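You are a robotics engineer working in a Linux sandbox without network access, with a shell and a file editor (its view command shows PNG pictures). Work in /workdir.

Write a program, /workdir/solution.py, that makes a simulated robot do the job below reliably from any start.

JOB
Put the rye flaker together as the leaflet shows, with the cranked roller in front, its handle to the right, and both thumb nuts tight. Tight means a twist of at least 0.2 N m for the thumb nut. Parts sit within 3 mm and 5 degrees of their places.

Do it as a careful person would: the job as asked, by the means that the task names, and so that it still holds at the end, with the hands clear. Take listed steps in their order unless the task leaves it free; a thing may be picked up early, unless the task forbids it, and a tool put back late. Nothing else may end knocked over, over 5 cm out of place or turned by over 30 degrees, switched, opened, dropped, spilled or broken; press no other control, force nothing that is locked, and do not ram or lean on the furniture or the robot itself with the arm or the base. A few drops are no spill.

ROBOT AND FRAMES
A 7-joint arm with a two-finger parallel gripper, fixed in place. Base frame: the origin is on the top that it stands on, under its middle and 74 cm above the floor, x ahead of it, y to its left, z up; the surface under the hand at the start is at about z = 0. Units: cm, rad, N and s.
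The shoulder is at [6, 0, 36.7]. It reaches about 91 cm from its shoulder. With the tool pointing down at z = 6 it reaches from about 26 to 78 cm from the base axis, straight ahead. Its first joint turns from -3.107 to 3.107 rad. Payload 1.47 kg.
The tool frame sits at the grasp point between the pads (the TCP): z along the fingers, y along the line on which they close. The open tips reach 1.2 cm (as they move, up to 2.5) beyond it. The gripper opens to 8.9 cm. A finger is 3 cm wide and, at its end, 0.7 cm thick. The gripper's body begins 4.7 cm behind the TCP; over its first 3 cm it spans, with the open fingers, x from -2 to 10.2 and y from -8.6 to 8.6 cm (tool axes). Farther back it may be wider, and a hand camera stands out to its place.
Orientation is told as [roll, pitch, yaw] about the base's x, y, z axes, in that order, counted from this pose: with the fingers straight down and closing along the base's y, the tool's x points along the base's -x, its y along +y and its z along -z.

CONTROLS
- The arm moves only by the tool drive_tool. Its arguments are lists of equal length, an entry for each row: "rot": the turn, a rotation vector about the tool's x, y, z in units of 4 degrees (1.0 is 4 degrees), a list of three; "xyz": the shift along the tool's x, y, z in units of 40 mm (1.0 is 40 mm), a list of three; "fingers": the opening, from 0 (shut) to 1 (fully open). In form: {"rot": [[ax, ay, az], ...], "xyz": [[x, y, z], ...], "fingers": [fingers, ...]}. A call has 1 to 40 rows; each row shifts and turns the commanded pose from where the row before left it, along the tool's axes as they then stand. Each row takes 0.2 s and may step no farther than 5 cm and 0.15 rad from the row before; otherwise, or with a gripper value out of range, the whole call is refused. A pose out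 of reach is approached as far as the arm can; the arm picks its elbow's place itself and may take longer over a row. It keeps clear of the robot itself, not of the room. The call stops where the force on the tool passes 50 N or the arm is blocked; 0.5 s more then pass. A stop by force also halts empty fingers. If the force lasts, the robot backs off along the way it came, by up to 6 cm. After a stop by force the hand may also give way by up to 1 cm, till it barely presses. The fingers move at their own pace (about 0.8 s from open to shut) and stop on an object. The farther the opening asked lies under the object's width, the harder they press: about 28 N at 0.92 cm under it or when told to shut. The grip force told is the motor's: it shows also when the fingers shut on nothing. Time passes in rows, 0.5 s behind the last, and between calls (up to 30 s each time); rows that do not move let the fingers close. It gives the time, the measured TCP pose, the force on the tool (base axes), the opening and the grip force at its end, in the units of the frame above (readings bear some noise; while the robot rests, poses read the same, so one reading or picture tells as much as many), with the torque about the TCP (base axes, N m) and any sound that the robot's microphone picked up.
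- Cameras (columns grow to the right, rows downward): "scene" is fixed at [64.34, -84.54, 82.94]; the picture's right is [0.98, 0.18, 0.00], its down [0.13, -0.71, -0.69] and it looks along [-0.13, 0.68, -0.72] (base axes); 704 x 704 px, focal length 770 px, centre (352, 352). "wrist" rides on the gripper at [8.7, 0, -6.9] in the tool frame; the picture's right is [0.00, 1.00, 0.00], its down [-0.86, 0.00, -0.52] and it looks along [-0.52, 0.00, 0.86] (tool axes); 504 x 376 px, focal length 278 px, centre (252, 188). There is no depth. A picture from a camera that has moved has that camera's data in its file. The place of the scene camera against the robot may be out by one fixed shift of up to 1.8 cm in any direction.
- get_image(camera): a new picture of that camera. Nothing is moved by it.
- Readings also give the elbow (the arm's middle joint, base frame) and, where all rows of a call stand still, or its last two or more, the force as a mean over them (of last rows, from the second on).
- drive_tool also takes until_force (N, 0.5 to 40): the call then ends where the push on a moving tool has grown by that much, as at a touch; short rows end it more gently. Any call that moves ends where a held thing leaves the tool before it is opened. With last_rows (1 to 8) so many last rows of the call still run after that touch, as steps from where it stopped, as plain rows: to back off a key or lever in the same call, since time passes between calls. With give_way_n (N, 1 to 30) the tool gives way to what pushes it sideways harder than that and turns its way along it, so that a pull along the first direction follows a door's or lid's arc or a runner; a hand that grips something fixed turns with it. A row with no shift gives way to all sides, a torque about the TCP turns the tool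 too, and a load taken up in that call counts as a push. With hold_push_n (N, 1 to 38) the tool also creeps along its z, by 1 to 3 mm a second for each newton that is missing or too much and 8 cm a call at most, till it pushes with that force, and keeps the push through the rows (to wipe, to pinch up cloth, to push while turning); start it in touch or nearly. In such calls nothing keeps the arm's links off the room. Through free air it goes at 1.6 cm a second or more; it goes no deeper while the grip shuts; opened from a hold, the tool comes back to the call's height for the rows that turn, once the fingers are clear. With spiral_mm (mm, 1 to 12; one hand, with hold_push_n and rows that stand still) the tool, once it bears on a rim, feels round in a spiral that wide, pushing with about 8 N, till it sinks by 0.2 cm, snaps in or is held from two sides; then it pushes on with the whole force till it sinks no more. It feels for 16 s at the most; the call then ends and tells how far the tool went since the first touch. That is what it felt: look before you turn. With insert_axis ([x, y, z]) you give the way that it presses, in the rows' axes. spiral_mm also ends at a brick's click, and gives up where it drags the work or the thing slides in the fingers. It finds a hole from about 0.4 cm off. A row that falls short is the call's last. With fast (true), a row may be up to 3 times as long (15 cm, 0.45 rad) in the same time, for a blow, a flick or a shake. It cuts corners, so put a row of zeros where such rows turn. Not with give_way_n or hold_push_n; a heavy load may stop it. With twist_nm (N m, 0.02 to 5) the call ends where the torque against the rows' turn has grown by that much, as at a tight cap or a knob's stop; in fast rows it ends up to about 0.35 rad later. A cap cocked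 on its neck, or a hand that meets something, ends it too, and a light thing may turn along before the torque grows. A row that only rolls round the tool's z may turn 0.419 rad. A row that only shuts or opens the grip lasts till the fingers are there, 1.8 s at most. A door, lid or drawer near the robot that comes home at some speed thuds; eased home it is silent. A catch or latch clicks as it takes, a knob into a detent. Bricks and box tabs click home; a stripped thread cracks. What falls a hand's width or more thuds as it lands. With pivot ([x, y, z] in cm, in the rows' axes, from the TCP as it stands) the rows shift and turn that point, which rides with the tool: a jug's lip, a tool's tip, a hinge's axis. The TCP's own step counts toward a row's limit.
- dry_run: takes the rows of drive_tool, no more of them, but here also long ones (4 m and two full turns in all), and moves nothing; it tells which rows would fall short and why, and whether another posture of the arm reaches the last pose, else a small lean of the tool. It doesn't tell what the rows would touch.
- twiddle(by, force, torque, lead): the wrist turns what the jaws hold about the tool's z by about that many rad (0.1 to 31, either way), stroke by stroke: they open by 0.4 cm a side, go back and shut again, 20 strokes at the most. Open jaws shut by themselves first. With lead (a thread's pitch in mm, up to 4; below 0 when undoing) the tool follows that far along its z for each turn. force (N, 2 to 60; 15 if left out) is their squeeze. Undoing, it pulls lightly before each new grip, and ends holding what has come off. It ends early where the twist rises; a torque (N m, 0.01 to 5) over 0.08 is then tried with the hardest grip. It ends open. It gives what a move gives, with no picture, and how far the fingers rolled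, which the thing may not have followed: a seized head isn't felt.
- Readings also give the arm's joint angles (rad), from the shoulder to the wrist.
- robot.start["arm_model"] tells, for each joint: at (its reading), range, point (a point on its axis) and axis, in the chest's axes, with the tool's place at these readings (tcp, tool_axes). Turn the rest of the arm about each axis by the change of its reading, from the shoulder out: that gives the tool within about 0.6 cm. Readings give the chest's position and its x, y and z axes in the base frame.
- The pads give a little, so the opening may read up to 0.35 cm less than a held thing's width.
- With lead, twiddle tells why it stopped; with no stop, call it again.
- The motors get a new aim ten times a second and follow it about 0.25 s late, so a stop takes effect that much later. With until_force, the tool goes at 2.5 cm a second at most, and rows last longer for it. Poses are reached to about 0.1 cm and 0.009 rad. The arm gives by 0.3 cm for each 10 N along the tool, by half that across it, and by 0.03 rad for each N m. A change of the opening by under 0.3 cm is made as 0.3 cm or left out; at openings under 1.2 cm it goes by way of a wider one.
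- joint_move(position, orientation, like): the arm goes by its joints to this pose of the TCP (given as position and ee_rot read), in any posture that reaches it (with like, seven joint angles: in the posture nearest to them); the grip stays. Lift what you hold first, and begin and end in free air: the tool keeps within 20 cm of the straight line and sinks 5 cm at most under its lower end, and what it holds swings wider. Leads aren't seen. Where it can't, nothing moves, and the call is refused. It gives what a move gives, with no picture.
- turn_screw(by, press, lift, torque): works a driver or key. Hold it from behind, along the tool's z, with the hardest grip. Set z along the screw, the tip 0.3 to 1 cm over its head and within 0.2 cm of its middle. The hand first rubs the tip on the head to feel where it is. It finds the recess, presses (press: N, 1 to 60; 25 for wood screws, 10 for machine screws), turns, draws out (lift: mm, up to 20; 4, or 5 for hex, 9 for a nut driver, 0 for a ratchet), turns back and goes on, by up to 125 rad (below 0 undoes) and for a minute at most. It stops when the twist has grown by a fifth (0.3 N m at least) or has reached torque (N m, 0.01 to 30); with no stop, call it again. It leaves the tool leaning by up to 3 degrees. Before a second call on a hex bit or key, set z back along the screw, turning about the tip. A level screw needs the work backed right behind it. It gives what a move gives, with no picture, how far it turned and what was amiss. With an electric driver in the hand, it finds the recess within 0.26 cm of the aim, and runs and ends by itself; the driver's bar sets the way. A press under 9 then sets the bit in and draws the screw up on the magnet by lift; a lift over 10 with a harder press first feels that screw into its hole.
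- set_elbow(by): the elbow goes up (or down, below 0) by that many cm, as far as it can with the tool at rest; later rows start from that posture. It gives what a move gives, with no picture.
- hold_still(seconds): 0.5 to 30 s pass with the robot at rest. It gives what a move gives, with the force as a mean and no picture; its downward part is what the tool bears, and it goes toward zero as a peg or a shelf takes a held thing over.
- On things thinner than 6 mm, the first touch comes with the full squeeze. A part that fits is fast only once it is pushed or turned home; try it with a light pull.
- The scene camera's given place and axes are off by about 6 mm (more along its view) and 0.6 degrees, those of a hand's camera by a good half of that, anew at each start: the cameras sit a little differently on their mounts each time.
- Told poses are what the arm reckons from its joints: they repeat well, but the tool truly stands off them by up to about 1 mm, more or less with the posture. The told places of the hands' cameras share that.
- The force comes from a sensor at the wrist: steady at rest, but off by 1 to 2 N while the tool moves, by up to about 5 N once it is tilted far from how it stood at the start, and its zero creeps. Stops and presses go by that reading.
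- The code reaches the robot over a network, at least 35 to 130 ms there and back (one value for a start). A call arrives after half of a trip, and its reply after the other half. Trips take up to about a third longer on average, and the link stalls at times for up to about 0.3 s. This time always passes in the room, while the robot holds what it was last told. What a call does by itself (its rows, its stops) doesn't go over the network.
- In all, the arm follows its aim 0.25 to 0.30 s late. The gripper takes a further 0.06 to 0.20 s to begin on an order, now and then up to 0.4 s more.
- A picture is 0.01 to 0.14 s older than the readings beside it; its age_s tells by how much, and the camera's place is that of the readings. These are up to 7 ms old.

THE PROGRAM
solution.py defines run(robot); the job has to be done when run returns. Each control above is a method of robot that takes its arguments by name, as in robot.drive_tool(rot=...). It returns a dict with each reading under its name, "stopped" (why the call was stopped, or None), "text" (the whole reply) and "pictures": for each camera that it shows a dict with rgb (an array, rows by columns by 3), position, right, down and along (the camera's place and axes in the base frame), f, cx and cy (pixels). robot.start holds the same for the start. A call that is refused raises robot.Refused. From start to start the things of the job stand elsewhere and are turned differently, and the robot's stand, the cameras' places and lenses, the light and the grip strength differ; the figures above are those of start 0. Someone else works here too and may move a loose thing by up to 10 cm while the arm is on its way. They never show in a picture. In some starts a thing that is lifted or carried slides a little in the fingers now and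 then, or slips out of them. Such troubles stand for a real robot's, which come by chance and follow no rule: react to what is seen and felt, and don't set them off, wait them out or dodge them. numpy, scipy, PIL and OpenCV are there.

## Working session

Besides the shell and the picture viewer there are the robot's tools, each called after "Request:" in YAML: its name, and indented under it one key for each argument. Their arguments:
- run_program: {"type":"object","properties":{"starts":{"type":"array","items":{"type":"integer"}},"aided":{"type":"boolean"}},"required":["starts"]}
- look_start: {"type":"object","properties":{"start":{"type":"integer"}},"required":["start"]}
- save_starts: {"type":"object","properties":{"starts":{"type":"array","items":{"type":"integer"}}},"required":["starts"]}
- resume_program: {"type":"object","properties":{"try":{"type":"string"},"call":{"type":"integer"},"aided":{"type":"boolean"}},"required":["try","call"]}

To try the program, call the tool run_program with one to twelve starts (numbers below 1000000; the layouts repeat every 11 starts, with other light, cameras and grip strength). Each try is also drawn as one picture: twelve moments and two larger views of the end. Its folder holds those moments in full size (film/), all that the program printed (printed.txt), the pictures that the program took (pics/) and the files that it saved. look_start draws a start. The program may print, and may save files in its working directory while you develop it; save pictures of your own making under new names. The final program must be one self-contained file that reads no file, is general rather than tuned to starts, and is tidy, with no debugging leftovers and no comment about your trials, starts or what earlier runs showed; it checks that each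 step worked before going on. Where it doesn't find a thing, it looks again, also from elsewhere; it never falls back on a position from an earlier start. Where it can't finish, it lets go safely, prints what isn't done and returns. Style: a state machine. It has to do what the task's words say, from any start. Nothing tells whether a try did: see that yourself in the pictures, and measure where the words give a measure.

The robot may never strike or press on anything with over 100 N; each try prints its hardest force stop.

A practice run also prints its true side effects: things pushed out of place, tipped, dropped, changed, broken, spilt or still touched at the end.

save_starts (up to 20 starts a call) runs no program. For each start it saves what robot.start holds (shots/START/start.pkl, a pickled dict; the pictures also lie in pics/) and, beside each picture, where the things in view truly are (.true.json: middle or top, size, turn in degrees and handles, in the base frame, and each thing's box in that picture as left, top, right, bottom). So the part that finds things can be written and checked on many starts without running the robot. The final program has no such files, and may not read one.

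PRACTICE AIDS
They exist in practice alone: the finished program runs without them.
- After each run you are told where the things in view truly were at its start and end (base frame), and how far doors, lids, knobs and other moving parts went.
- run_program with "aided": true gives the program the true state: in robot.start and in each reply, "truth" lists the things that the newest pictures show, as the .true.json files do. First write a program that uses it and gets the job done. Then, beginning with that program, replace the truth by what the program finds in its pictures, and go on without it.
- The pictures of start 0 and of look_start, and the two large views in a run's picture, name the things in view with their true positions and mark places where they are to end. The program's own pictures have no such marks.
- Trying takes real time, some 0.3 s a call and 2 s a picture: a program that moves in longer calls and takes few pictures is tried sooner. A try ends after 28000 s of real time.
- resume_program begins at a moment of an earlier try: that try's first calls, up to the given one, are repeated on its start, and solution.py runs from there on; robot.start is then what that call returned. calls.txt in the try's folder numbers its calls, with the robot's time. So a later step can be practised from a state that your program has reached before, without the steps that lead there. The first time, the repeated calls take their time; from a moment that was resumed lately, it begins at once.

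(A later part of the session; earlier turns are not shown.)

```bash
cd /workdir && cat src/a_head.py src/b_geom.py src/c_parts.py
```

```text
"""Put the rye flaker together as its leaflet shows.

Lengths are in cm, angles in rad, forces in N. A pose is a 4 x 4 matrix in the base frame.
The parts are found by their colours and measured by fitting their edges in the hand camera's
pictures. A state machine (class Job) takes them through the leaflet's steps.
"""
import collections
import contextlib
import copy
import functools
import heapq
import itertools

import cv2
import numpy as np
from scipy import ndimage
from scipy.spatial import ConvexHull
from scipy.spatial.transform import Rotation

PI = np.pi
UP = np.array([0.0, 0.0, 1.0])


# ---------------------------------------------------------------- poses and shapes

def pose(at=(0, 0, 0), turn=None):
    T = np.eye(4)
    T[:3, 3] = at
    if turn is not None:
        T[:3, :3] = turn
    return T


def turned(vector):
    """The rotation matrix of a rotation vector."""
    return cv2.Rodrigues(np.asarray(vector, float))[0]


def turn_vector(R):
    return Rotation.from_matrix(R).as_rotvec()


def spin(axis, angle):
    """A pose that is only turned, about x, y or z (axis 0, 1 or 2)."""
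    return pose(turn=turned(np.eye(3)[axis] * angle))


def upright(x, y, yaw, z=0.0):
    return pose((x, y, z)) @ spin(2, yaw)


def inverse(T):
    return pose(-T[:3, :3].T @ T[:3, 3], T[:3, :3].T)


def placed(T, points):
    return np.asarray(points, float) @ T[:3, :3].T + T[:3, 3]


def shifted(T, by):
    return pose(T[:3, 3] + by, T[:3, :3])


def yaw_of(T):
    return np.arctan2(T[1, 0], T[0, 0])


def wrap(angle):
    return (angle + PI) % (2 * PI) - PI


def gap(A, B):
    """Distance and angle between two poses."""
    return np.linalg.norm(A[:3, 3] - B[:3, 3]), np.linalg.norm(turn_vector(A[:3, :3].T @ B[:3, :3]))


class Solid:
    """A convex body: its corners, the planes of its faces and the lines that show in a picture."""

    def __init__(self, corners, lines=(), rings=(), tube=None):
        self.corners = np.array(corners, float)
        self.planes = np.unique(np.round(ConvexHull(self.corners).equations, 5), axis=0)
        self.lines, self.rings, self.tube = list(lines), list(rings), tube


def loft(lower, upper):
    """The solid between two polygons."""
    lower, upper = np.array(lower, float), np.array(upper, float)
    lines = list(zip(lower, upper))
    for rim in (lower, upper):
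        lines += zip(rim, np.roll(rim, 1, 0))
    return Solid(np.vstack([lower, upper]), lines)


def oblong(xs, ys, z):
    return [(xs[0], ys[0], z), (xs[1], ys[0], z), (xs[1], ys[1], z), (xs[0], ys[1], z)]


def span(size):
    return (-size, size) if np.isscalar(size) else size


def box(xs, ys, zs):
    """A box; a single number stands for that far to both sides."""
    xs, ys, zs = span(xs), span(ys), span(zs)
    return loft(oblong(xs, ys, zs[0]), oblong(xs, ys, zs[1]))


def circle(centre, axis, radius, count):
    """Points on a circle, and its tangents there."""
    u = np.cross(axis, np.eye(3)[np.argmin(np.abs(axis))])
    u /= np.linalg.norm(u)
    v = np.cross(axis, u)
    a = (np.arange(count)[:, None] + 0.5) * 2 * PI / count
    return centre + radius * (np.cos(a) * u + np.sin(a) * v), np.cos(a) * v - np.sin(a) * u


def rod(start, end, radius):
    start, end = np.array(start, float), np.array(end, float)
    axis = (end - start) / np.linalg.norm(end - start)
    corners = np.vstack([circle(c, axis, radius, 12)[0] for c in (start, end)])
    return Solid(corners, rings=[(c, axis, radius) for c in (start, end)], tube=(start, end, radius))


def walls(outer, inner, zs):
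    """Four walls round an oblong hole; outer and inner are half sizes."""
    return ([box((s * inner[0], s * outer[0]), outer[1], zs) for s in (-1, 1)]
            + [box(inner[0], (s * inner[1], s * outer[1]), zs) for s in (-1, 1)])


class Shape:
    """A union of convex solids, with points along the edges that can be seen on it."""

    def __init__(self, solids, rings=(), step=0.25):
        self.solids = solids
        self.planes = np.vstack([s.planes for s in solids])
        self.first_plane = np.cumsum([0] + [len(s.planes) for s in solids[:-1]])
        self.corners = np.vstack([s.corners for s in solids])
        self.low, self.high = self.corners.min(0), self.corners.max(0)
        self.middle = (self.low + self.high) / 2
        self.radius = np.linalg.norm(self.corners - self.middle, axis=1).max()
        self.step = step
        points, tangents = [], []
        for a, b in (line for s in solids for line in s.lines):
            length = np.linalg.norm(b - a)
            count = max(1, int(length / step))
            points.append(a + (b - a) * (np.arange(count)[:, None] + 0.5) / count)
            tangents.append(np.tile((b - a) / length, (count, 1)))
        self.points, self.tangents = np.zeros((0, 3)), np.zeros((0, 3))
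        if points:
            points, tangents = np.vstack(points), np.vstack(tangents)
            keep = self.is_edge(points, tangents)
            self.points, self.tangents = points[keep], tangents[keep]
        for centre, axis, radius in list(rings) + [r for s in solids for r in s.rings]:
            points, tangents = circle(np.array(centre), np.array(axis), radius, max(16, int(2 * PI * radius / step)))
            self.points, self.tangents = np.vstack([self.points, points]), np.vstack([self.tangents, tangents])
        tubes = [np.linspace(s.corners[:12], s.corners[12:], 6).reshape(-1, 3) for s in solids if s.tube]
        self.probes = np.vstack([self.corners, self.points] + tubes)

    def filling(self):
        """Points all through its body."""
        points = np.random.default_rng(0).uniform(self.low, self.high, (3000, 3))
        return points[self.distance(points) < 0][:80]

    def distance(self, points):
        """Roughly how far points lie outside (below 0: inside)."""
        heights = points @ self.planes[:, :3].T + self.planes[:, 3]
        return np.maximum.reduceat(heights, self.first_plane, axis=1).min(1)

    def nearest(self, points, most):
        """The least distance of these points, if it is under `most`."""
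        points = points[np.all((points > self.low - most) & (points < self.high + most), axis=1)]
        return min(most, self.distance(points).min()) if len(points) else most

    def is_edge(self, points, tangents):
        """False where solids meet flush, or inside."""
        u = np.cross(tangents, np.eye(3)[np.argmin(np.abs(tangents), axis=1)])
        u /= np.linalg.norm(u, axis=1, keepdims=True)
        v = np.cross(tangents, u)
        angles = (np.arange(16) + 0.5) * PI / 8
        inside = sum(self.distance(points + 0.02 * (np.cos(a) * u + np.sin(a) * v)) < 1e-4 for a in angles)
        return (inside != 8) & (inside != 16)

    def edges(self, eye):
        """Edge points and tangents, with the outlines of the round solids as the eye has them."""
        points, tangents = [self.points], [self.tangents]
        for start, end, radius in (s.tube for s in self.solids if s.tube):
            length = np.linalg.norm(end - start)
            axis = (end - start) / length
            out = eye - start - axis * ((eye - start) @ axis)
            far = np.linalg.norm(out)
            if far > 1.2 * radius:
                count = max(2, int(length / self.step))
                along = start + (end - start) * (np.arange(count)[:, None] + 0.5) / count
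                aside = np.cross(axis, out / far) * np.sqrt(1 - (radius / far) ** 2)
                for s in (-1, 1):
                    points.append(along + radius * (s * aside + out * radius / far ** 2))
                    tangents.append(np.tile(axis, (count, 1)))
        return np.vstack(points), np.vstack(tangents)

    def crossing(self, eye, points, grown=0.0):
        """Where the rays from the eye (0) through the points (1) first enter the shape; inf if never."""
        rate = (points - eye) @ self.planes[:, :3].T
        height = self.planes[:, :3] @ eye + self.planes[:, 3] - grown
        t = -height / np.where(np.abs(rate) < 1e-9, 1e-9, rate)
        enter = np.maximum.reduceat(np.where(rate <= -1e-9, t, 0.0), self.first_plane, axis=1)
        leave = np.minimum.reduceat(np.where(rate <= -1e-9, np.inf, t), self.first_plane, axis=1)
        return np.where(enter < leave, enter, np.inf).min(1)


def apart(shape, T, other, U, most):
    """The room between two placed shapes, if it is under `most`."""
    if np.linalg.norm(placed(T, shape.middle) - placed(U, other.middle)) > shape.radius + other.radius + most:
        return most
    into = inverse(U) @ T
    return shape.nearest(placed(inverse(into), other.probes), other.nearest(placed(into, shape.probes), most))


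# ---------------------------------------------------------------- the things of the job
# The frame's axes: origin on the table between its cheeks, x to its right, -y to its front.

SIDES = (-1, 1)
FLOOR, SILL, POST_TOP, PLATE_TOP, STUD_TOP = 1.3, 6.0, 11.6, 12.4, 13.8
STUD = np.array([4.5, 5.1])
THREAD_START = 0.56  # how high over its seat a nut meets the thread
NUT_PITCH = 0.8  # mm
TIGHT, MOST_TWIST = 0.22, 0.32  # N m


def frame_shape():
    solids = [box(6.0, (-11.5, 7.0), (0, FLOOR)), box(3.6, (5.5, 6.0), (FLOOR, 3.95))]
    posts = (SILL, POST_TOP)
    for a in SIDES:
        rail = [(a * 2.87, -5.1), (a * 3.3, -6.0), (a * 3.6, -6.0), (a * 3.6, 5.5), (a * 2.87, 5.5)]
        solids += [box((a * 3.6, a * 5.2), 6.0, (FLOOR, SILL)),
                   loft([p + (FLOOR,) for p in rail], [p + (2.45,) for p in rail]),
                   rod((*(a * STUD), POST_TOP), (*(a * STUD), STUD_TOP), 0.24)]
        for b in SIDES:
            solids += [box((a * 3.6, a * 4.05), (b * 3.6, b * 4.0), posts),
                       box((a * 4.75, a * 5.2), (b * 3.6, b * 4.0), posts),
                       box((a * 4.0, a * 5.2), (b * 4.0, b * 6.0), posts),
                       box((a * 3.6, a * 4.0), (b * 4.0, b * 4.75), posts),
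                       box((a * 3.6, a * 4.0), (b * 5.25, b * 6.0), posts)]
    return Shape(solids)


def catcher_shape():
    """Its edges are rounded: only its foot, its knob and the outline of its rim show sharply."""
    sides = [((s * 2.69, -4.9), (s * 2.69, 4.9)) for s in SIDES] + [((-2.2, s * 5.39), (2.2, s * 5.39)) for s in SIDES]
    soft = [rod((*a, 3.29), (*b, 3.29), 0.11) for a, b in sides] + walls((2.78, 5.48), (2.6, 5.3), (0.3, 3.29))
    foot = Solid(box(2.69, 5.39, (0, 0.3)).corners, [np.array([(*a, 0), (*b, 0)]) for a, b in sides])
    knob = [rod((0, -5.5, 1.8), (0, -6.5, 1.8), 0.47), rod((0, -6.5, 1.8), (0, -7.45, 1.8), 0.87)]
    return Shape([Solid(solid.corners, tube=solid.tube) for solid in soft] + [foot] + knob)


def tongues(height):
    return [box(0.3, (s * 3.55, s * 3.95), (0, height)) for s in SIDES]


def bearing_shape():
    horns = [box(0.8, (s * 2.6, s * 3.55), (2.0, 3.0)) for s in SIDES]
    return Shape([box(0.8, 3.55, (0, 2.0)), box(0.8, 1.5, (2.0, 3.0))] + horns + tongues(3.0), step=0.15)


def roller_shape(cranked):
    solids = [rod((-r, 0, 0), (r, 0, 0), radius) for r, radius in ((1.5, 2.0), (3.5, 0.8))]
    solids.append(rod((-5.6, 0, 0), (6.8 if cranked else 5.6, 0, 0), 0.5))
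    if cranked:
        solids += [box((6.8, 7.2), 0.72, (-6.55, 0.7)), rod((7.2, 0, -5.85), (11.5, 0, -5.85), 0.85)]
    return Shape(solids, step=0.2)


def plate_shape():
    holes = [((*(s * STUD), 0.8), UP, 0.33) for s in SIDES]
    return Shape(walls((5.4, 6.2), (1.2, 1.9), (0, 0.8)) + walls((1.95, 2.65), (1.6, 2.3), (0.8, 2.2)), holes)


def hopper_shape():
    flare = loft(oblong(span(1.5), span(2.2), 1.7), oblong(span(2.77), span(4.57), 4.95))
    return Shape([box(1.5, 2.2, (0, 1.7)), flare] + walls((2.77, 4.57), (2.67, 4.47), (4.95, 7.2)))


def rest_shape():
    solids = [box(5.6, 6.2, (0, 0.7))] + [box((s * 3.8, s * 5.0), 5.5, (0.7, 7.25)) for s in SIDES]
    for s, k, j in itertools.product(SIDES, repeat=3):
        solids.append(box((s * 3.8, s * 5.0), (k * 3.85 + j * 0.58, k * 3.85 + j * 1.2), (7.25, 7.95)))
    return Shape(solids)


def holder_shape():
    rails = [box(5.0, (k * 2.75 + j * 0.27, k * 2.75 + j * 1.07), (0.5, 2.1)) for k in SIDES for j in SIDES]
    return Shape([box(5.0, 4.5, (0, 0.5))] + rails)


def leaflet_shape():
    """A leaning sheet on a foot; the origin is the middle of its lower edge and it faces -y."""
    side = [(0, 0), (19.3, 0), (15.1, 26.5)]
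    corners = [(s * 21.0, y, z) for s in SIDES for y, z in side]
    rim = np.array([(-21.0, 0, 0), (21.0, 0, 0), (21.0, 15.1, 26.5), (-21.0, 15.1, 26.5)])
    return Shape([Solid(corners, zip(rim, np.roll(rim, 1, 0)))], step=0.6)


SHAPES = {
    "frame": frame_shape(),
    "catcher": catcher_shape(),
    "bearing": bearing_shape(),
    "cranked roller": roller_shape(True),
    "plain roller": roller_shape(False),
    "keeper": Shape([box(0.8, 3.55, (0, 2.5))] + tongues(2.5), step=0.15),
    "panel": Shape([box(3.95, 0.2, (0, 5.6))], step=0.15),
    "plate": plate_shape(),
    "nut": Shape([rod((0, 0, 0.4), (0, 0, 1.6), 1.3), rod((0, 0, 0), (0, 0, 0.4), 0.6)],
                 [((0, 0, 1.6), UP, 0.36)], step=0.1),
    "hopper": hopper_shape(),
    "rest": rest_shape(),
    "holder": holder_shape(),
    "leaflet": leaflet_shape(),
}

COLOURS = {"frame": "wood", "rest": "wood", "holder": "wood", "leaflet": "pale", "catcher": "pale",
           "bearing": "bronze", "cranked roller": "pale", "plain roller": "pale", "keeper": "black",
           "panel": "green", "plate": "pale", "nut": "bronze", "hopper": "copper"}

# A spot of another colour that tells which way round a thing is.
MARKS = {"catcher": ("blue", (0, -7.0, 1.8)), "cranked roller": ("red", (9.4, 0, -5.85))}

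# In how many turns about its z a thing looks the same.
TURNS = dict.fromkeys(SHAPES, 2) | {"frame": 1, "leaflet": 1, "catcher": 1, "cranked roller": 1, "nut": 12}

# What a carrier holds at the start, and its slots.
CARRIED = {"rest": (("cranked roller", "plain roller"), [(0, s * 3.85, 7.8) for s in SIDES]),
           "holder": (("panel", "panel"), [(0, s * 2.75, 0.5) for s in SIDES])}
CARRIER = {kind: carrier for carrier, (kinds, _) in CARRIED.items() for kind in kinds}

# The other ways in which a part may come to lie: turned about its x or y by so many degrees, and
# how many times it has to be taken and turned from there till it is upright.
TIPPED = {"catcher": [(0, -90, 1), (1, 90, 2), (1, -90, 2), (1, 180, 2)],
          "bearing": [(1, 90, 1), (1, 180, 2)], "keeper": [(1, 90, 1)], "panel": [(0, 90, 1)],
          "cranked roller": [(0, 78.7, 1), (0, -78.7, 1)], "nut": [(1, 38, 1), (1, 90, 1), (1, 180, 2)],
          "hopper": [(1, 75.6, 1), (0, 64.4, 1), (0, 180, 2)]}


def resting(kind, turn):
    """The pose of a thing that rests on the table with this turn, its middle over the origin."""
    x, y, _ = placed(turn, SHAPES[kind].middle)
    return shifted(turn, (-x, -y, -placed(turn, SHAPES[kind].corners)[:, 2].min()))


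def ranked_lies(kind):
    return [(turns, resting(kind, spin(axis, np.radians(angle))))
            for axis, angle, turns in [(0, 0, 0)] + TIPPED.get(kind, [])]


def lies(kind):
    """The ways in which a thing can lie on the bare table."""
    return [lie for _, lie in ranked_lies(kind)[kind in ("cranked roller", "panel"):]]


def better_lies(kind, T):
    """The lies that are nearer to upright than the pose T is, and after them the one that it has."""
    if CARRIER.get(kind) == "rest":
        return [resting(kind, roll_of(kind, T))]
    ranked = ranked_lies(kind)
    ranked += [(turns, lie @ spin(2, PI)) for turns, lie in ranked if TURNS[kind] > 1 and abs(lie[2, 2]) < 0.9]
    rank, own = max(ranked, key=lambda way: way[1][2, :3] @ T[2, :3])
    return [lie for turns, lie in ranked if turns < rank] + [own]


def roll_of(kind, T):
    """How far a roller is turned about its axle: it is gripped and seated with its crank as it is."""
    return spin(0, np.arctan2(T[2, 1], T[2, 2]) * (CARRIER.get(kind) == "rest"))


def right_way_up(kind, T):
    """Of the poses in which a thing looks as at T, the most upright."""
    if kind == "plain roller":
        return T @ inverse(roll_of(kind, T))
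    if kind in ("keeper", "panel") and T[2, 2] < 0:
        return T @ pose(2 * SHAPES[kind].middle) @ spin(0, PI)
    return T


# The leaflet's steps in their order: a part, its seat in the frame's axes, and how high over
# the seat it first meets its guides.
Step = collections.namedtuple("Step", "kind seat entry")
STEPS = ([Step("catcher", (0, 0, FLOOR), 1.2)]
         + [Step("bearing", (s * 4.4, 0, SILL), 5.6) for s in SIDES]
         + [Step("cranked roller", (0, -2.05, 8.5), 1.4), Step("plain roller", (0, 2.05, 8.5), 1.4)]
         + [Step("keeper", (s * 4.4, 0, 9.0), 2.6) for s in SIDES]
         + [Step("panel", (0, s * 5.0, SILL), 5.6) for s in SIDES]
         + [Step("plate", (0, 0, POST_TOP), 2.2)]
         + [Step("nut", (*(s * STUD), PLATE_TOP), 1.4) for s in SIDES]
         + [Step("hopper", (0, 0, PLATE_TOP), 1.4)])

# Ways to pinch a part, in its own axes: the line on which the fingers close, the point between the
# pads, the width there, the lowest height for the tips on the upright part, how far the tips reach
# past the point, and how much less this way is liked.
Pinch = collections.namedtuple("Pinch", "closing point width low past cost", defaults=(1.2, 0.0))
ALONG_X, ALONG_Y, ALONG_Z = np.eye(3)
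DRUM_ENDS = Pinch(ALONG_X, (0, 0, 0), 3.0, -9, past=-1.0, cost=0.3)
DRUM = Pinch(ALONG_Y, (0, 0, 0), 4.0, -1.4, past=1.4)
PINCHES = {
    "catcher": [Pinch(ALONG_X, (0, y, 1.7), 5.6, 0.7, cost=0.1 * abs(y + 2)) for y in (-3.8, -2, 0, 2, 3.8)]
    + [Pinch(ALONG_Y, (x, y, 2.4), width, 1.2, past=0.9, cost=2)
       for x in (-0.5, 0, 0.5) for y, width in ((5.4, 0.2), (-6.4, 2.2))]
    + [Pinch(ALONG_X, (s * 2.7, y, 2.2), 0.2, 1.0, cost=2) for s in SIDES for y in (-2, 0, 2)]
    + [Pinch(ALONG_Z, (s * 2.3, y, 1.7), 3.4, 0, cost=1) for s in SIDES for y in (-3.5, -1.5, 0.5)],
    "bearing": [Pinch(ALONG_X, (0, y, 1.5), 1.6, 0.8, cost=abs(y)) for y in (0, -1.5, 1.5)]
    + [Pinch(ALONG_Y, (0, 0, 1.5), 7.9, 0.4, cost=2), Pinch(ALONG_Z, (0, 0, 1.5), 3.0, 0, cost=1)],
    "cranked roller": [DRUM, DRUM_ENDS],
    "plain roller": [DRUM, DRUM_ENDS],
    "keeper": [Pinch(ALONG_X, (0, y, 1.25), 1.6, 0.7, cost=abs(y)) for y in (0, -1.5, 1.5)]
    + [Pinch(ALONG_Y, (0, 0, 1.25), 7.9, 0.3, cost=2)]
    + [Pinch(ALONG_Z, (0, y, 1.25), 2.5, 0, cost=1 + 0.3 * abs(y)) for y in (0, -2, 2)],
    "panel": [Pinch(ALONG_Y, (x, 0, 4.9), 0.4, 4.05, cost=abs(x)) for x in (0, -1.5, 1.5)]
    + [Pinch(ALONG_X, (0, 0, 3.6), 7.9, 2.6, cost=2)]
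    + [Pinch(ALONG_Z, (x, 0, 2.8), 5.6, 0, cost=1 + 0.3 * abs(x)) for x in (0, -2, 2)],
    "plate": [Pinch(ALONG_X, (0, 0, 1.5), 3.9, 1.0), Pinch(ALONG_Y, (0, 0, 1.5), 5.3, 1.0, cost=0.1)],
    "nut": [Pinch(placed(spin(2, k * PI / 6), ALONG_X), (0, 0, 1.0), 2.6, 0.35) for k in range(6)],
    "hopper": [Pinch(ALONG_X, (0, y, 5.9), 5.54, 4.7, cost=0.5 * abs(y)) for y in (0, -2, 2)]
    + [Pinch(ALONG_Y, (0, s * 4.52, 6.3), 0.1, 5.3, cost=2) for s in SIDES]
    + [Pinch(ALONG_Y, (x, s * 4.52, 6.5), 0.1, 5.3, past=0.0, cost=3) for s in SIDES for x in (-1.2, -0.7, 0.7, 1.2)]
    + [Pinch(ALONG_X, (s * 2.72, y, 6.3), 0.1, 5.3, cost=2) for s in SIDES for y in (-2, 0, 2)]
    + [Pinch(ALONG_Y, (0, 0, 0.1), 4.4, 0, cost=3), Pinch(ALONG_X, (0, 0, 0.1), 3.0, 0, cost=3)],
}


@functools.lru_cache(maxsize=None)
def odd_pinches(kind):
    """The usual pinches, and others all over a part wherever two of its faces lie opposite."""
    shape, found = SHAPES[kind], list(PINCHES[kind])
    for normal in np.unique(np.round(shape.planes[:, :3], 4), axis=0):
        near, far = (eye + shape.crossing(eye, shape.filling)[:, None] * (shape.filling - eye)
                     for eye in (1000 * normal, -1000 * normal))
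        square = np.minimum(shape.distance(near + 0.1 * normal), shape.distance(far - 0.1 * normal)) > 0.097
        found += [Pinch(normal, (a + b) / 2, (a - b) @ normal, 0) for a, b in zip(near[square], far[square])]
    return [pinch for pinch in found if pinch.width < 8]


# ---------------------------------------------------------------- the robot's own shapes

FULL_OPEN = 8.88
FINGERS_DOWN = pose(turn=np.diag([-1.0, 1.0, -1.0]))
HAND_CAMERA = pose((8.66, 0, -6.91), np.array([[0, -0.856, -0.517], [1, 0, 0], [0, -0.517, 0.856]]))
STAND = Shape([box((-14.0, 13.7), (-13.0, 22.0), (6.5, 10.0)), rod((0, 0, 0), (0, 0, 6.5), 11.2),
               rod((6, 0, 10), (6, 0, 42), 6.5)], step=0.8)


def tip_reach(width):
    """How far the finger tips stand beyond the TCP at this opening."""
    return np.sqrt(5.5 ** 2 - (width / 2 - 0.85) ** 2) - 3.0


def slab(half_x, outline):
    return loft([(-half_x, y, z) for y, z in outline], [(half_x, y, z) for y, z in outline])


def body_shape():
    """The hand without its fingers, with the camera on its bracket."""
    camera = [(7.3, -7.9), (9.6, -6.6), (10.9, -8.7), (8.7, -10.1)]
    bracket = [(3.3, -12.3), (3.3, -11.0), (8.0, -8.3), (8.5, -9.5)]
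    solids = [loft(oblong(span(2.4), span(5.0), -4.7), oblong(span(3.8), span(5.0), -15.0)),
              box((-5.6, -2.9), 1.5, (-12.0, -8.3))]
    for half_y, outline in ((1.3, camera), (0.6, bracket)):
        solids.append(loft([(x, -half_y, z) for x, z in outline], [(x, half_y, z) for x, z in outline]))
    return Shape(solids, step=0.8)


BODY = body_shape()


@functools.lru_cache(maxsize=None)
def fingers_at(width):
    h, e = width / 2, tip_reach(width)
    knuckle = [(h + 0.5, e - 4.2), (h + 1.7, e - 4.1), (h + 5.1, e - 6.6), (h + 4.3, e - 8.8), (h + 0.5, e - 5.2)]
    link = [(h + 0.5, e - 4.2), (h + 1.6, e - 5.0), (2.6, -6.8), (1.4, -6.4)]
    solids = []
    for s in SIDES:
        solids += [box(1.55, (s * h, s * (h + 0.75)), (e - 4.2, e)),
                   box(0.95, (s * (h + 0.75), s * (h + 1.4)), (e - 4.2, e - 1.0)),
                   slab(1.3, [(s * y, z) for y, z in knuckle]),
                   slab(1.4, [(s * y, z) for y, z in link])]
    return Shape(solids, step=0.45)


def finger_shape(width):
    return fingers_at(round(float(np.clip(width, 0.1, FULL_OPEN)), 1))


def tool_pose(at, yaw, pitch=0.0, roll=0.0):
    """Fingers down, turned by yaw; a pitch above 0 swings them toward the side of the camera."""
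    return pose(at) @ spin(2, yaw) @ spin(0, roll) @ spin(1, pitch) @ FINGERS_DOWN
```

```bash
cd /workdir && cat src/d_vision.py
```

```text
# ---------------------------------------------------------------- pictures and edge fitting

# Ranges of warmth, greenness and brightness, each against the table's.
PAINTS = {
    "table": ((-0.14, 0.12), (-0.05, 0.05), (-0.9, 0.6)),
    "black": ((0.1, 0.58), (-0.1, 0.05), (-9, -0.1)),
    "pale": ((0.22, 0.64), (-0.08, 0.04), (-0.5, 9)),
    "wood": ((0.65, 1.35), (-0.02, 0.11), (-1.0, 9)),
    "bronze": ((0.5, 9), (0.085, 0.4), (-9, 9)),
    "green": ((0.1, 0.75), (0.12, 9), (-9, 9)),
    "copper": ((0.4, 9), (-9, -0.025), (-9, 9)),
    "red": ((0.3, 9), (-9, -0.07), (-9, 9)),
    "blue": ((-9, 0.12), (-9, -0.035), (-9, 9)),
}
GLARE = {"pale": (240, 225, 0), "bronze": (240, 225, 0), "copper": (240, 0, 0)}  # shine hides the colour from here on


class View:
    """A picture and its camera. mount (a pose) corrects the told place of a hand camera."""

    def __init__(self, picture, mount=None, blockers=()):
        self.rgb = np.asarray(picture["rgb"], np.uint8)
        axes = np.array([picture["right"], picture["down"], picture["along"]], float).T
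        self.told = pose(picture["position"], Rotation.from_matrix(axes).as_matrix())
        self.mount = np.eye(4) if mount is None else mount
        self.f = float(picture["f"])
        self.centre = np.array([picture["cx"], picture["cy"]], float) - 0.5
        self.size = np.array(self.rgb.shape[1::-1])
        self.blockers = list(blockers)
        root = np.sqrt(self.rgb.astype(np.float32) / 255)
        grey = root.mean(2, keepdims=True)
        colour = cv2.GaussianBlur(root - grey, (0, 0), 0.8)
        self.tones = cv2.GaussianBlur(grey, (0, 0), 0.5)[..., None] + 2.0 * colour

    @property
    def camera(self):
        return self.told @ self.mount

    @property
    def eye(self):
        return self.camera[:3, 3]

    def colours(self):
        logs = np.log(cv2.GaussianBlur(self.rgb.astype(np.float32), (0, 0), 0.7) + 8)
        colours = logs @ np.float32([[1, -1 / 2, 1 / 3], [0, 1, 1 / 3], [-1, -1 / 2, 1 / 3]])
        warmth = colours[..., 0]
        return colours - np.median(colours[warmth < np.percentile(warmth, 5) + 0.1], axis=0)

    def paint(self, name):
        low, high = np.array(PAINTS[name]).T
        glare = np.all(self.rgb > GLARE.get(name, 255), axis=2)
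        return (cv2.inRange(self.colours, low, high) > 0) | glare

    def table_points(self):
        """Places where the table's top shows."""
        patches = ndimage.label(ndimage.binary_opening(self.paint("table"), iterations=3))[0]
        large = np.bincount(patches.ravel()) > 1500
        large[0] = False
        return self.on_level(np.argwhere(large[patches][::4, ::4])[:, ::-1] * 4, 0)[:, :2]

    def uncovered(self, others):
        """The pixels that show neither the hand nor the others."""
        mask = np.zeros(self.rgb.shape[:2], np.uint8)
        for shape, T in self.blockers + list(others):
            for solid in shape.solids:
                corners = placed(T, solid.corners)
                if np.any((corners - self.eye) @ self.camera[:3, 2] > 1):
                    outline = cv2.convexHull(np.clip(self.project(corners), -1e4, 1e4).astype(np.int32))
                    cv2.fillConvexPoly(mask, outline, 1)
        mask[[0, -1]] = mask[:, [0, -1]] = 1
        return cv2.dilate(mask, np.ones((5, 5))) == 0

    def project(self, points):
        q = placed(inverse(self.camera), points)
        return self.centre + self.f * q[..., :2] / np.maximum(q[..., 2:], 1e-3)

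    def within(self, pixels, margin=0):
        return np.all((pixels >= margin) & (pixels <= self.size - 1 - margin), axis=-1)

    def rays(self, pixels):
        q = np.concatenate([(pixels - self.centre) / self.f, np.ones_like(pixels[..., :1])], -1)
        return q @ self.camera[:3, :3].T

    def on_level(self, pixels, z):
        rays = self.rays(np.asarray(pixels, float))
        return self.eye + rays * (z - self.eye[2]) / np.minimum(rays[..., 2:], -1e-3)

    def sees(self, points, others=(), grown=0.15):
        """Which points are in the picture and hidden neither by the hand nor by the others."""
        seen = self.within(self.project(points), 4)
        for shape, T in self.blockers + list(others):
            back = inverse(T)
            eye, local = placed(back, self.eye), placed(back, points)
            way = local - eye
            t = np.clip(way @ (shape.middle - eye) / np.sum(way * way, 1), 0, 1)
            near = seen & (np.linalg.norm(eye + t[:, None] * way - shape.middle, axis=1) < shape.radius + 0.5)
            if near.any():
                seen[near] = shape.crossing(eye, local[near], grown) >= 1
        return seen


def pick(image, pixels):
    """The image's values at places between its pixels."""
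    flat = pixels.reshape(-1, 2).astype(np.float32)
    count = len(flat)
    flat = np.vstack([flat, np.zeros((1024 - count % 1024, 2), np.float32)]).reshape(-1, 1024, 2)
    values = cv2.remap(image, flat, None, cv2.INTER_LINEAR, borderMode=cv2.BORDER_REPLICATE)
    return values.reshape((-1,) + image.shape[2:])[:count].reshape(pixels.shape[:-1] + image.shape[2:])


def visible_edges(shape, T, view, others=()):
    """The edge points (in the shape's own axes) that the view shows, with their tangents."""
    eye = placed(inverse(T), view.eye)
    points, tangents = shape.edges(eye)
    way = points - eye
    far = np.linalg.norm(way, axis=1)
    keep = np.abs(np.sum(way * tangents, 1)) < 0.94 * far
    keep &= view.within(view.project(placed(T, points)), 4)
    keep[keep] = shape.crossing(eye, points[keep], -0.004) >= 1 - 0.01 / far[keep]
    keep[keep] = view.sees(placed(T, points[keep]), others)
    return points[keep], tangents[keep]


def find_edges(view, points, tangents, reach):
    """Look across the expected edges. Gives their normals, where they are found, and how clearly."""
    pixels = view.project(points)
    along = view.project(points + 0.01 * tangents) - pixels
    along /= np.linalg.norm(along, axis=1, keepdims=True) + 1e-9
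    normals = along[:, ::-1] * (1, -1)
    steps = np.arange(-np.ceil(reach) - 1.5, np.ceil(reach) + 1.51, 0.5)
    grid = pixels[:, None] + steps[:, None] * normals[:, None]
    profile = sum(pick(view.tones, grid + k * along[:, None]) for k in (-1.2, 0, 1.2)) / 3
    slope = np.linalg.norm(profile[:, 2:] - profile[:, :-2], axis=2)
    before, here, after, steps = slope[:, :-2], slope[:, 1:-1], slope[:, 2:], steps[2:-2]
    merit = np.sqrt(here) * ((here >= before) & (here > after)) * np.exp(-(steps / reach) ** 2)
    rows, best = np.arange(len(points)), merit.argmax(1)
    b, h, a = before[rows, best], here[rows, best], after[rows, best]
    offset = steps[best] + np.clip(0.25 * (b - a) / (b - 2 * h + a - 1e-9), -0.25, 0.25)
    clear = np.clip((h - 0.015) / 0.05, 0, 1) * (merit[rows, best] > 0)
    return normals, pixels + offset[:, None] * normals, clear


DOUBTFUL, LIKELY, SURE = 0.42, 0.58, 0.74  # scores of a search

# How far a thing may be off, along and about x, y and z.
ON_TABLE = (3.0, 3.0, 0.02, 0.001, 0.001, 0.5)
ANYHOW = (1.0, 1.0, 0.5, 0.2, 0.2, 0.3)
IN_SLOT = (0.3, 0.05, 0.02, 0.001, 0.001, 0.005)
IN_SEAT = (0.2, 0.2, 0.2, 0.03, 0.03, 0.03)
IN_HAND = (0.3, 0.04, 0.1, 0.005, 0.04, 0.005)
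SAGGED = (0.001, 0.001, 0.3, 0.001, 0.001, 0.001)
SLIPPED = (0.3, 0.01, 0.5, 0.002, 0.1, 0.002)
MOUNT_PLAY = (0.3, 0.3, 0.3, 0.005, 0.005, 0.005)


def nudged(T, twist):
    return T @ pose(twist[:3], turned(twist[3:]))


def fit(shape, T, views, others=(), slack=0.6, play=ON_TABLE, about=None, calibrate=False):
    """Move a shape till its edges lie on those in the pictures.

    slack: how far from their places the edges are looked for at first.
    play: how far it may be off along and about the axes of the pose `about` (upright if left out).
    With calibrate the camera's mount is fitted too. Gives the pose and the share of edges found.
    """
    about = pose(T[:3, 3]) if about is None else about
    rest = inverse(about) @ T
    stiff = 1 / np.r_[play, MOUNT_PLAY if calibrate else np.full(6, 1e-6)] ** 2
    total, mount = np.zeros(12), views[0].mount
    start = mount.copy()
    for share in (1.0, 0.8, 0.55, 0.35, 0.2, 0.0):
        found = []
        for view in views:
            points, tangents = visible_edges(shape, T, view, others)
            if len(points):
                world = placed(T, points)
                reach = max(2.0, share * slack * view.f / np.linalg.norm(world.mean(0) - view.eye))
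                found.append((view, points, reach) + find_edges(view, world, tangents @ T[:3, :3].T, reach))
        if not found:
            return T, 0.0
        for _ in range(3):
            H, g = np.diag(stiff), -stiff * total
            for view, points, reach, normals, targets, clear in found:
                world = placed(T, points)
                q = placed(inverse(view.camera), world)
                miss = np.sum(normals * (targets - view.project(world)), 1)
                pull = np.c_[normals, -np.sum(normals * q[:, :2], 1) / q[:, 2]] * view.f / q[:, 2:]
                own = pull @ view.camera[:3, :3].T @ about[:3, :3]
                J = np.hstack([own, np.cross(placed(inverse(about), world), own), -pull, np.cross(pull, q)])
                weight = 0.25 * clear / (1 + (miss / max(0.6, 0.3 * reach)) ** 2)
                H += J.T @ (J * weight[:, None])
                g += J.T @ (weight * miss)
            total += np.linalg.solve(H, g)
            T = nudged(about, total[:6]) @ rest
            if calibrate:
                mount[:] = nudged(start, total[6:])
    return T, agreement(shape, T, views, others)


def tally(shape, T, views, others):
    """How many of a shape's edge points the pictures show in their place, and how many they should."""
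    hits = count = 0
    for view in views:
        points, tangents = visible_edges(shape, T, view, others)
        if len(points):
            world = placed(T, points)
            allowed = max(1.3, 0.07 * view.f / np.linalg.norm(world - view.eye, axis=1).mean())
            normals, targets, clear = find_edges(view, world, tangents @ T[:3, :3].T, 2 * allowed)
            miss = np.sum(normals * (targets - view.project(world)), 1)
            hits += np.sum(clear * np.exp(-(miss / allowed) ** 4))
            count += len(points)
    return hits, count


def agreement(shape, T, views, others=()):
    hits, count = tally(shape, T, views, others)
    return hits / max(count, 30)


def traced(shape, T, view, others):
    """A copy of a placed shape whose edges are the ones that this picture shows on it."""
    dx, dy = (cv2.Sobel(view.tones, -1, *order) for order in ((1, 0), (0, 1)))
    pixels = np.argwhere(cv2.Canny(np.int16(1000 * dx), np.int16(1000 * dy), 120, 200))[:, ::-1].astype(float)
    dx, dy = pick(dx, pixels), pick(dy, pixels)
    heading = np.arctan2(2 * np.sum(dx * dy, 1), np.sum(dx * dx - dy * dy, 1)) / 2
    tangents = np.c_[-np.sin(heading), np.cos(heading)] @ view.camera[:3, :2].T
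    _, pixels, clear = find_edges(view, view.eye + view.rays(pixels), tangents, 1.0)
    far = shape.crossing(placed(inverse(T), view.eye), placed(inverse(T), view.eye + view.rays(pixels)), 0.1)
    points = view.eye + view.rays(pixels) * np.minimum(far, 99.0)[:, None]
    good = np.isfinite(far) & (clear > 0.5) & view.sees(points, others)
    across, along = (np.flatnonzero(good & ((np.abs(np.sin(heading)) > 0.5) == way)) for way in (True, False))
    keep = np.r_[across, along[::len(along) // (len(across) + 1) + 1]]  # edges across the picture tell of a slide
    found = copy.copy(shape)
    found.solids, found.points, found.tangents = [], placed(inverse(T), points[keep]), tangents[keep] @ T[:3, :3]
    return found


def best_of(fits):
    return max(fits, key=lambda found: found[1])


def evidence(shape, T, views, others):
    """The edges that speak for a pose less those that speak against it."""
    hits, count = tally(shape, T, views, others)
    return 2 * hits - count


def likeliest(shape, fits, views, others):
    """The best of some fits; of those that are nearly as good, the one that accounts for most edges."""
    close = [found for found in fits if found[1] >= 0.85 * best_of(fits)[1]]
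    return max(close, key=lambda found: evidence(shape, found[0], views, others))


def painted(paint, points, views, others):
    """The share of these points, where they are in sight, that show a colour."""
    shown = np.concatenate([pick(np.float32(view.paint(paint)), view.project(points[view.sees(points, others)]))
                            for view in views])
    return shown.sum() / (len(shown) + 3)


def coloured(kind, T, views, others):
    return painted(COLOURS[kind], placed(T, SHAPES[kind].filling), views, others)


def mark_points(kind):
    return circle(np.array(MARKS[kind][1]), UP, 0.4, 12)[0]


def marked(kind, T, views, others):
    """Whether a thing's mark, if it has one, shows where this pose has it."""
    return kind not in MARKS or painted(MARKS[kind][0], placed(T, mark_points(kind)), views, others) > 0.25


def fit_in_slot(shape, T, views, others):
    """Fit a part that sits in a slot, or has come down a little askew on it."""
    askew, score = fit(shape, T, views, others, 0.8, IN_SEAT, T)
    return best_of([fit(shape, T, views, others, 0.4, IN_SLOT, T), (askew, score - 0.12)])


def likeness(kind, T, views, others):
    """A score for a pose that counts both edges and colour, whatever lies round the thing."""
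    return np.sqrt(agreement(SHAPES[kind], T, views, others) * coloured(kind, T, views, others))


class Search:
    """Looks for a kind of thing in some views: first by its colour and outline, then by its edges."""

    def __init__(self, kind, views, others=()):
        self.kind, self.shape, self.others = kind, SHAPES[kind], list(others)
        self.layers = {}
        for view in views:
            table = view.paint("table")
            own = 0.3 * ~table + 0.7 * view.paint(COLOURS[kind])
            mark = view.paint(MARKS[kind][0]) if kind in MARKS else table
            layers = np.dstack([np.ones_like(own), own, table, mark]) * view.uncovered(others)[..., None]
            self.layers[view] = layers.astype(np.float32)
        self.rim = 0.5 + 0.1 * self.shape.radius
        points = np.random.default_rng(0).uniform(self.shape.low - self.rim, self.shape.high + self.rim, (6000, 3))
        outside = self.shape.distance(points) / self.rim
        self.inner, self.outer = points[outside < 0][:60], points[(outside > 0.4) & (outside < 1)][:200]

    def best_views(self, T):
        """The few views that show most of a thing at this pose."""
        shown = {view: pick(layers, view.project(placed(T, self.inner)))[:, 0].mean() ** 2
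                 / np.linalg.norm(view.eye - T[:3, 3]) for view, layers in self.layers.items()}
        return sorted(shown, key=shown.get)[-4:]

    def shares(self, views, points_for, shifts):
        """For each shift, the shares of the points that show the thing's colour, the table and the mark."""
        total = np.full((len(shifts), 4), (4.0, 0, 0, 0))
        for view in views:
            total += pick(self.layers[view], view.project(points_for(view) + shifts[:, None])).sum(1)
        return (total[:, 1:] / total[:, :1]).T

    def match(self, views, T, shifts=np.zeros((1, 3))):
        """How well the thing's colour lies inside its outline and the table's round it."""
        def around(view):
            missed = np.isinf(self.shape.crossing(placed(inverse(T), view.eye), self.outer, 0.3 * self.rim))
            return placed(T, self.outer[missed])

        score = self.shares(views, lambda view: placed(T, self.inner), shifts)[0]
        score *= 0.3 + 0.7 * self.shares(views, around, shifts)[1]
        if self.kind in MARKS:
            spot = placed(T, mark_points(self.kind))
            score *= 0.65 + 0.5 * self.shares(views, lambda view: spot, shifts)[2]
        return score

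    def has_gone(self, T):
        """Whether the table shows where the thing should be."""
        return self.shares(self.layers, lambda view: placed(T, self.inner), np.zeros((1, 3)))[1, 0] > 0.65

    def settle(self, T, slack, play=ON_TABLE):
        """Fit the edges from this pose on; the score counts both edges and colour."""
        views = self.best_views(T)
        T, edges = fit(self.shape, T, views, self.others, slack, play)
        return T, np.sqrt(edges * self.match(views, T)[0])

    def likeliest(self, fits):
        return likeliest(self.shape, fits, self.best_views(best_of(fits)[0]), self.others)

    def near(self, at, lie):
        """The best pose near a place, lying in this way, and its score."""
        steps = np.linspace(-1, 1, 11) * (0.5 + 0.45 * self.shape.radius)
        shifts = np.array([(x, y, 0) for x in steps for y in steps])
        turns = TURNS[self.kind] if abs(lie[2, 2]) > 0.9 else 1
        views, tried = self.best_views(pose(at) @ lie), []
        for yaw in np.arange(0, 2 * PI / turns, self.rim / self.shape.radius):
            T = upright(at[0], at[1], yaw) @ lie
            scores = self.match(views, T, shifts)
            tried.append((scores.max(), yaw, shifted(T, shifts[scores.argmax()])))
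        tried.sort(key=lambda t: -t[0])
        best, yaws = (tried[0][2], 0.0), []
        for score, yaw, T in tried:
            fresh = all(abs(wrap((yaw - y) * turns)) / turns > 0.6 for y in yaws)
            if score > max(0.25, 0.7 * tried[0][0]) and fresh and len(yaws) < 4:
                yaws.append(yaw)
                best = best_of([best, self.settle(T, 0.8 * self.rim)])
        return best

    def among(self, cells, ways):
        """The best pose, lying in one of these ways, at the cells that have most of the thing's colour."""
        cloud = np.array([placed(spin(2, 2.4 * k) @ ways[k % len(ways)], p) for k, p in enumerate(self.inner[:24])])
        ring = circle(np.zeros(3), UP, self.shape.radius + 2, 12)[0]
        votes = self.shares(self.layers, lambda view: cloud, cells)[0]
        votes *= np.minimum(0.3 + self.shares(self.layers, lambda view: ring, cells)[1], 1)
        best = (np.eye(4), 0.0)
        for _ in range(5):
            if best[1] > SURE or votes.max() < 0.25:
                break
            at = cells[votes.argmax()]
            best = best_of([best, self.likeliest([self.near(at, lie) for lie in ways])])
            votes[np.linalg.norm(cells - at, axis=1) < self.shape.radius] = 0
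        return best


class Hunt:
    """Looks for a fallen thing that may lie on or against others, in any turn.

    Its colour in the views carves out a hull in space. Poses are bred to fit into that hull, and the
    best of them are fitted by their edges.
    """

    def __init__(self, kind, views, things):
        self.kind, self.shape, self.views = kind, SHAPES[kind], views
        self.others = [(thing.shape, thing.T) for thing in things]
        alike = [(thing.shape, thing.T) for thing in things
                 if COLOURS[kind] in (COLOURS[thing.kind], {"frame": "black"}.get(thing.kind))]
        self.own = [np.float32(np.maximum(view.paint(COLOURS[kind]) & view.uncovered(alike),
                                          0.6 * (~view.paint("table") & view.uncovered(self.others))))
                    for view in views]
        self.rng = np.random.default_rng(0)

    def carve(self, masks, low, high, step):
        """For each cell of a box, the share of the views onto it in which it shows on the mask."""
        grid = np.stack(np.meshgrid(*(np.arange(a, b, step) for a, b in zip(low, high)), indexing="ij"), -1)
        points = grid.reshape(-1, 3)
        pixels = [view.project(points) for view in self.views]
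        shown = np.array([pick(mask, at) * view.within(at) for mask, view, at in zip(masks, self.views, pixels)])
        some, hull = shown.sum(0) > 1.1, np.zeros(len(points))
        seen = np.array([view.sees(points[some], self.others, 0.0) for view in self.views])
        hull[some] = ((shown[:, some] * seen).sum(0) / (seen.sum(0) + 0.5)) ** 2
        return hull.reshape(grid.shape[:3])

    def places(self, cells):
        """The three places over these cells that have most of the thing's colour."""
        low, high = cells.min(0) + 0.5 * UP, cells.max(0) + 17 * UP
        hull = ndimage.gaussian_filter(self.carve(self.own, low, high, 1.0), 0.2 * self.shape.radius, mode="constant")
        over = np.round(cells - low)[:, :2].astype(int).clip(0, np.array(hull.shape[:2]) - 1)
        columns = hull[over[:, 0], over[:, 1]]
        for _ in range(3):
            k, z = np.unravel_index(columns.argmax(), columns.shape)
            yield cells[k] + (z + 0.5) * UP
            columns[np.linalg.norm(cells - cells[k], axis=1) < self.shape.radius + 2] = 0

    def breed(self, at):
        """Poses near this place that lie low and fill the hull well, the best first."""
        shape, radius, rng, count = self.shape, self.shape.radius, self.rng, 300
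        step, low, high = radius / 16, np.maximum(at - 1.8 * radius, (-MAP, -MAP, 0)), at + 1.8 * radius
        hull, pivot = self.carve(self.own, low, high, step), shape.filling.mean(0)
        shell = rng.uniform(shape.low - 4 * step, shape.high + 4 * step, (3000, 3))
        shell = shell[np.abs(shape.distance(shell) - 3 * step) < step][:80]
        terms = [(1.0, hull, np.vstack([shape.filling, rng.permutation(shape.probes)[:60]])), (-0.55, hull, shell)]
        if self.kind in MARKS:
            masks = [np.float32(view.paint(MARKS[self.kind][0])) for view in self.views]
            terms.append((0.4, self.carve(masks, low, high, step), mark_points(self.kind)))
        turns, shifts = Rotation.random(count, random_state=0).as_matrix(), np.tile(at, (count, 1))
        for blur in (3.0, 2.0, 1.2, 0.7):
            soft = [(w, ndimage.gaussian_filter(cells, blur, mode="constant"), body) for w, cells, body in terms]
            merit = np.full(count, -np.inf)
            for attempt in range(50):
                size = (attempt > 0) * blur * rng.exponential(0.6, (count, 1))
                R = Rotation.from_rotvec(0.1 * size * rng.normal(size=(count, 3))).as_matrix() @ turns
                t = np.clip(shifts + step * size * rng.normal(size=(count, 3)), low, high)
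                fill = -0.05 * t[:, 2] / radius
                for weight, cells, body in soft:
                    places = (R @ (body - pivot).T + (t - low)[..., None]) / step
                    fill += weight * ndimage.map_coordinates(cells, places.transpose(1, 0, 2), order=1).mean(1)
                better = fill > merit
                turns[better], shifts[better], merit[better] = R[better], t[better], fill[better]
        return [pose(shifts[k], turns[k]) @ pose(-pivot) for k in np.argsort(-merit)]

    def settle(self, T):
        for slack in (0.15 * self.shape.radius, 0.4):
            T, _ = fit(self.shape, T, self.views, self.others, slack, ANYHOW, pose(placed(T, self.shape.middle)))
        return right_way_up(self.kind, T), likeness(self.kind, T, self.views, self.others)

    def near(self, at):
        """The best pose near a place, and its score."""
        starts, filling = [], self.shape.filling
        for T in self.breed(at):
            fresh = all(self.shape.distance(placed(inverse(U) @ T, filling)).max() > 0.1 * self.shape.radius
                        for U in starts)
            if fresh and len(starts) < 8:
                starts.append(T)
        return likeliest(self.shape, [self.settle(T) for T in starts], self.views, self.others)
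```

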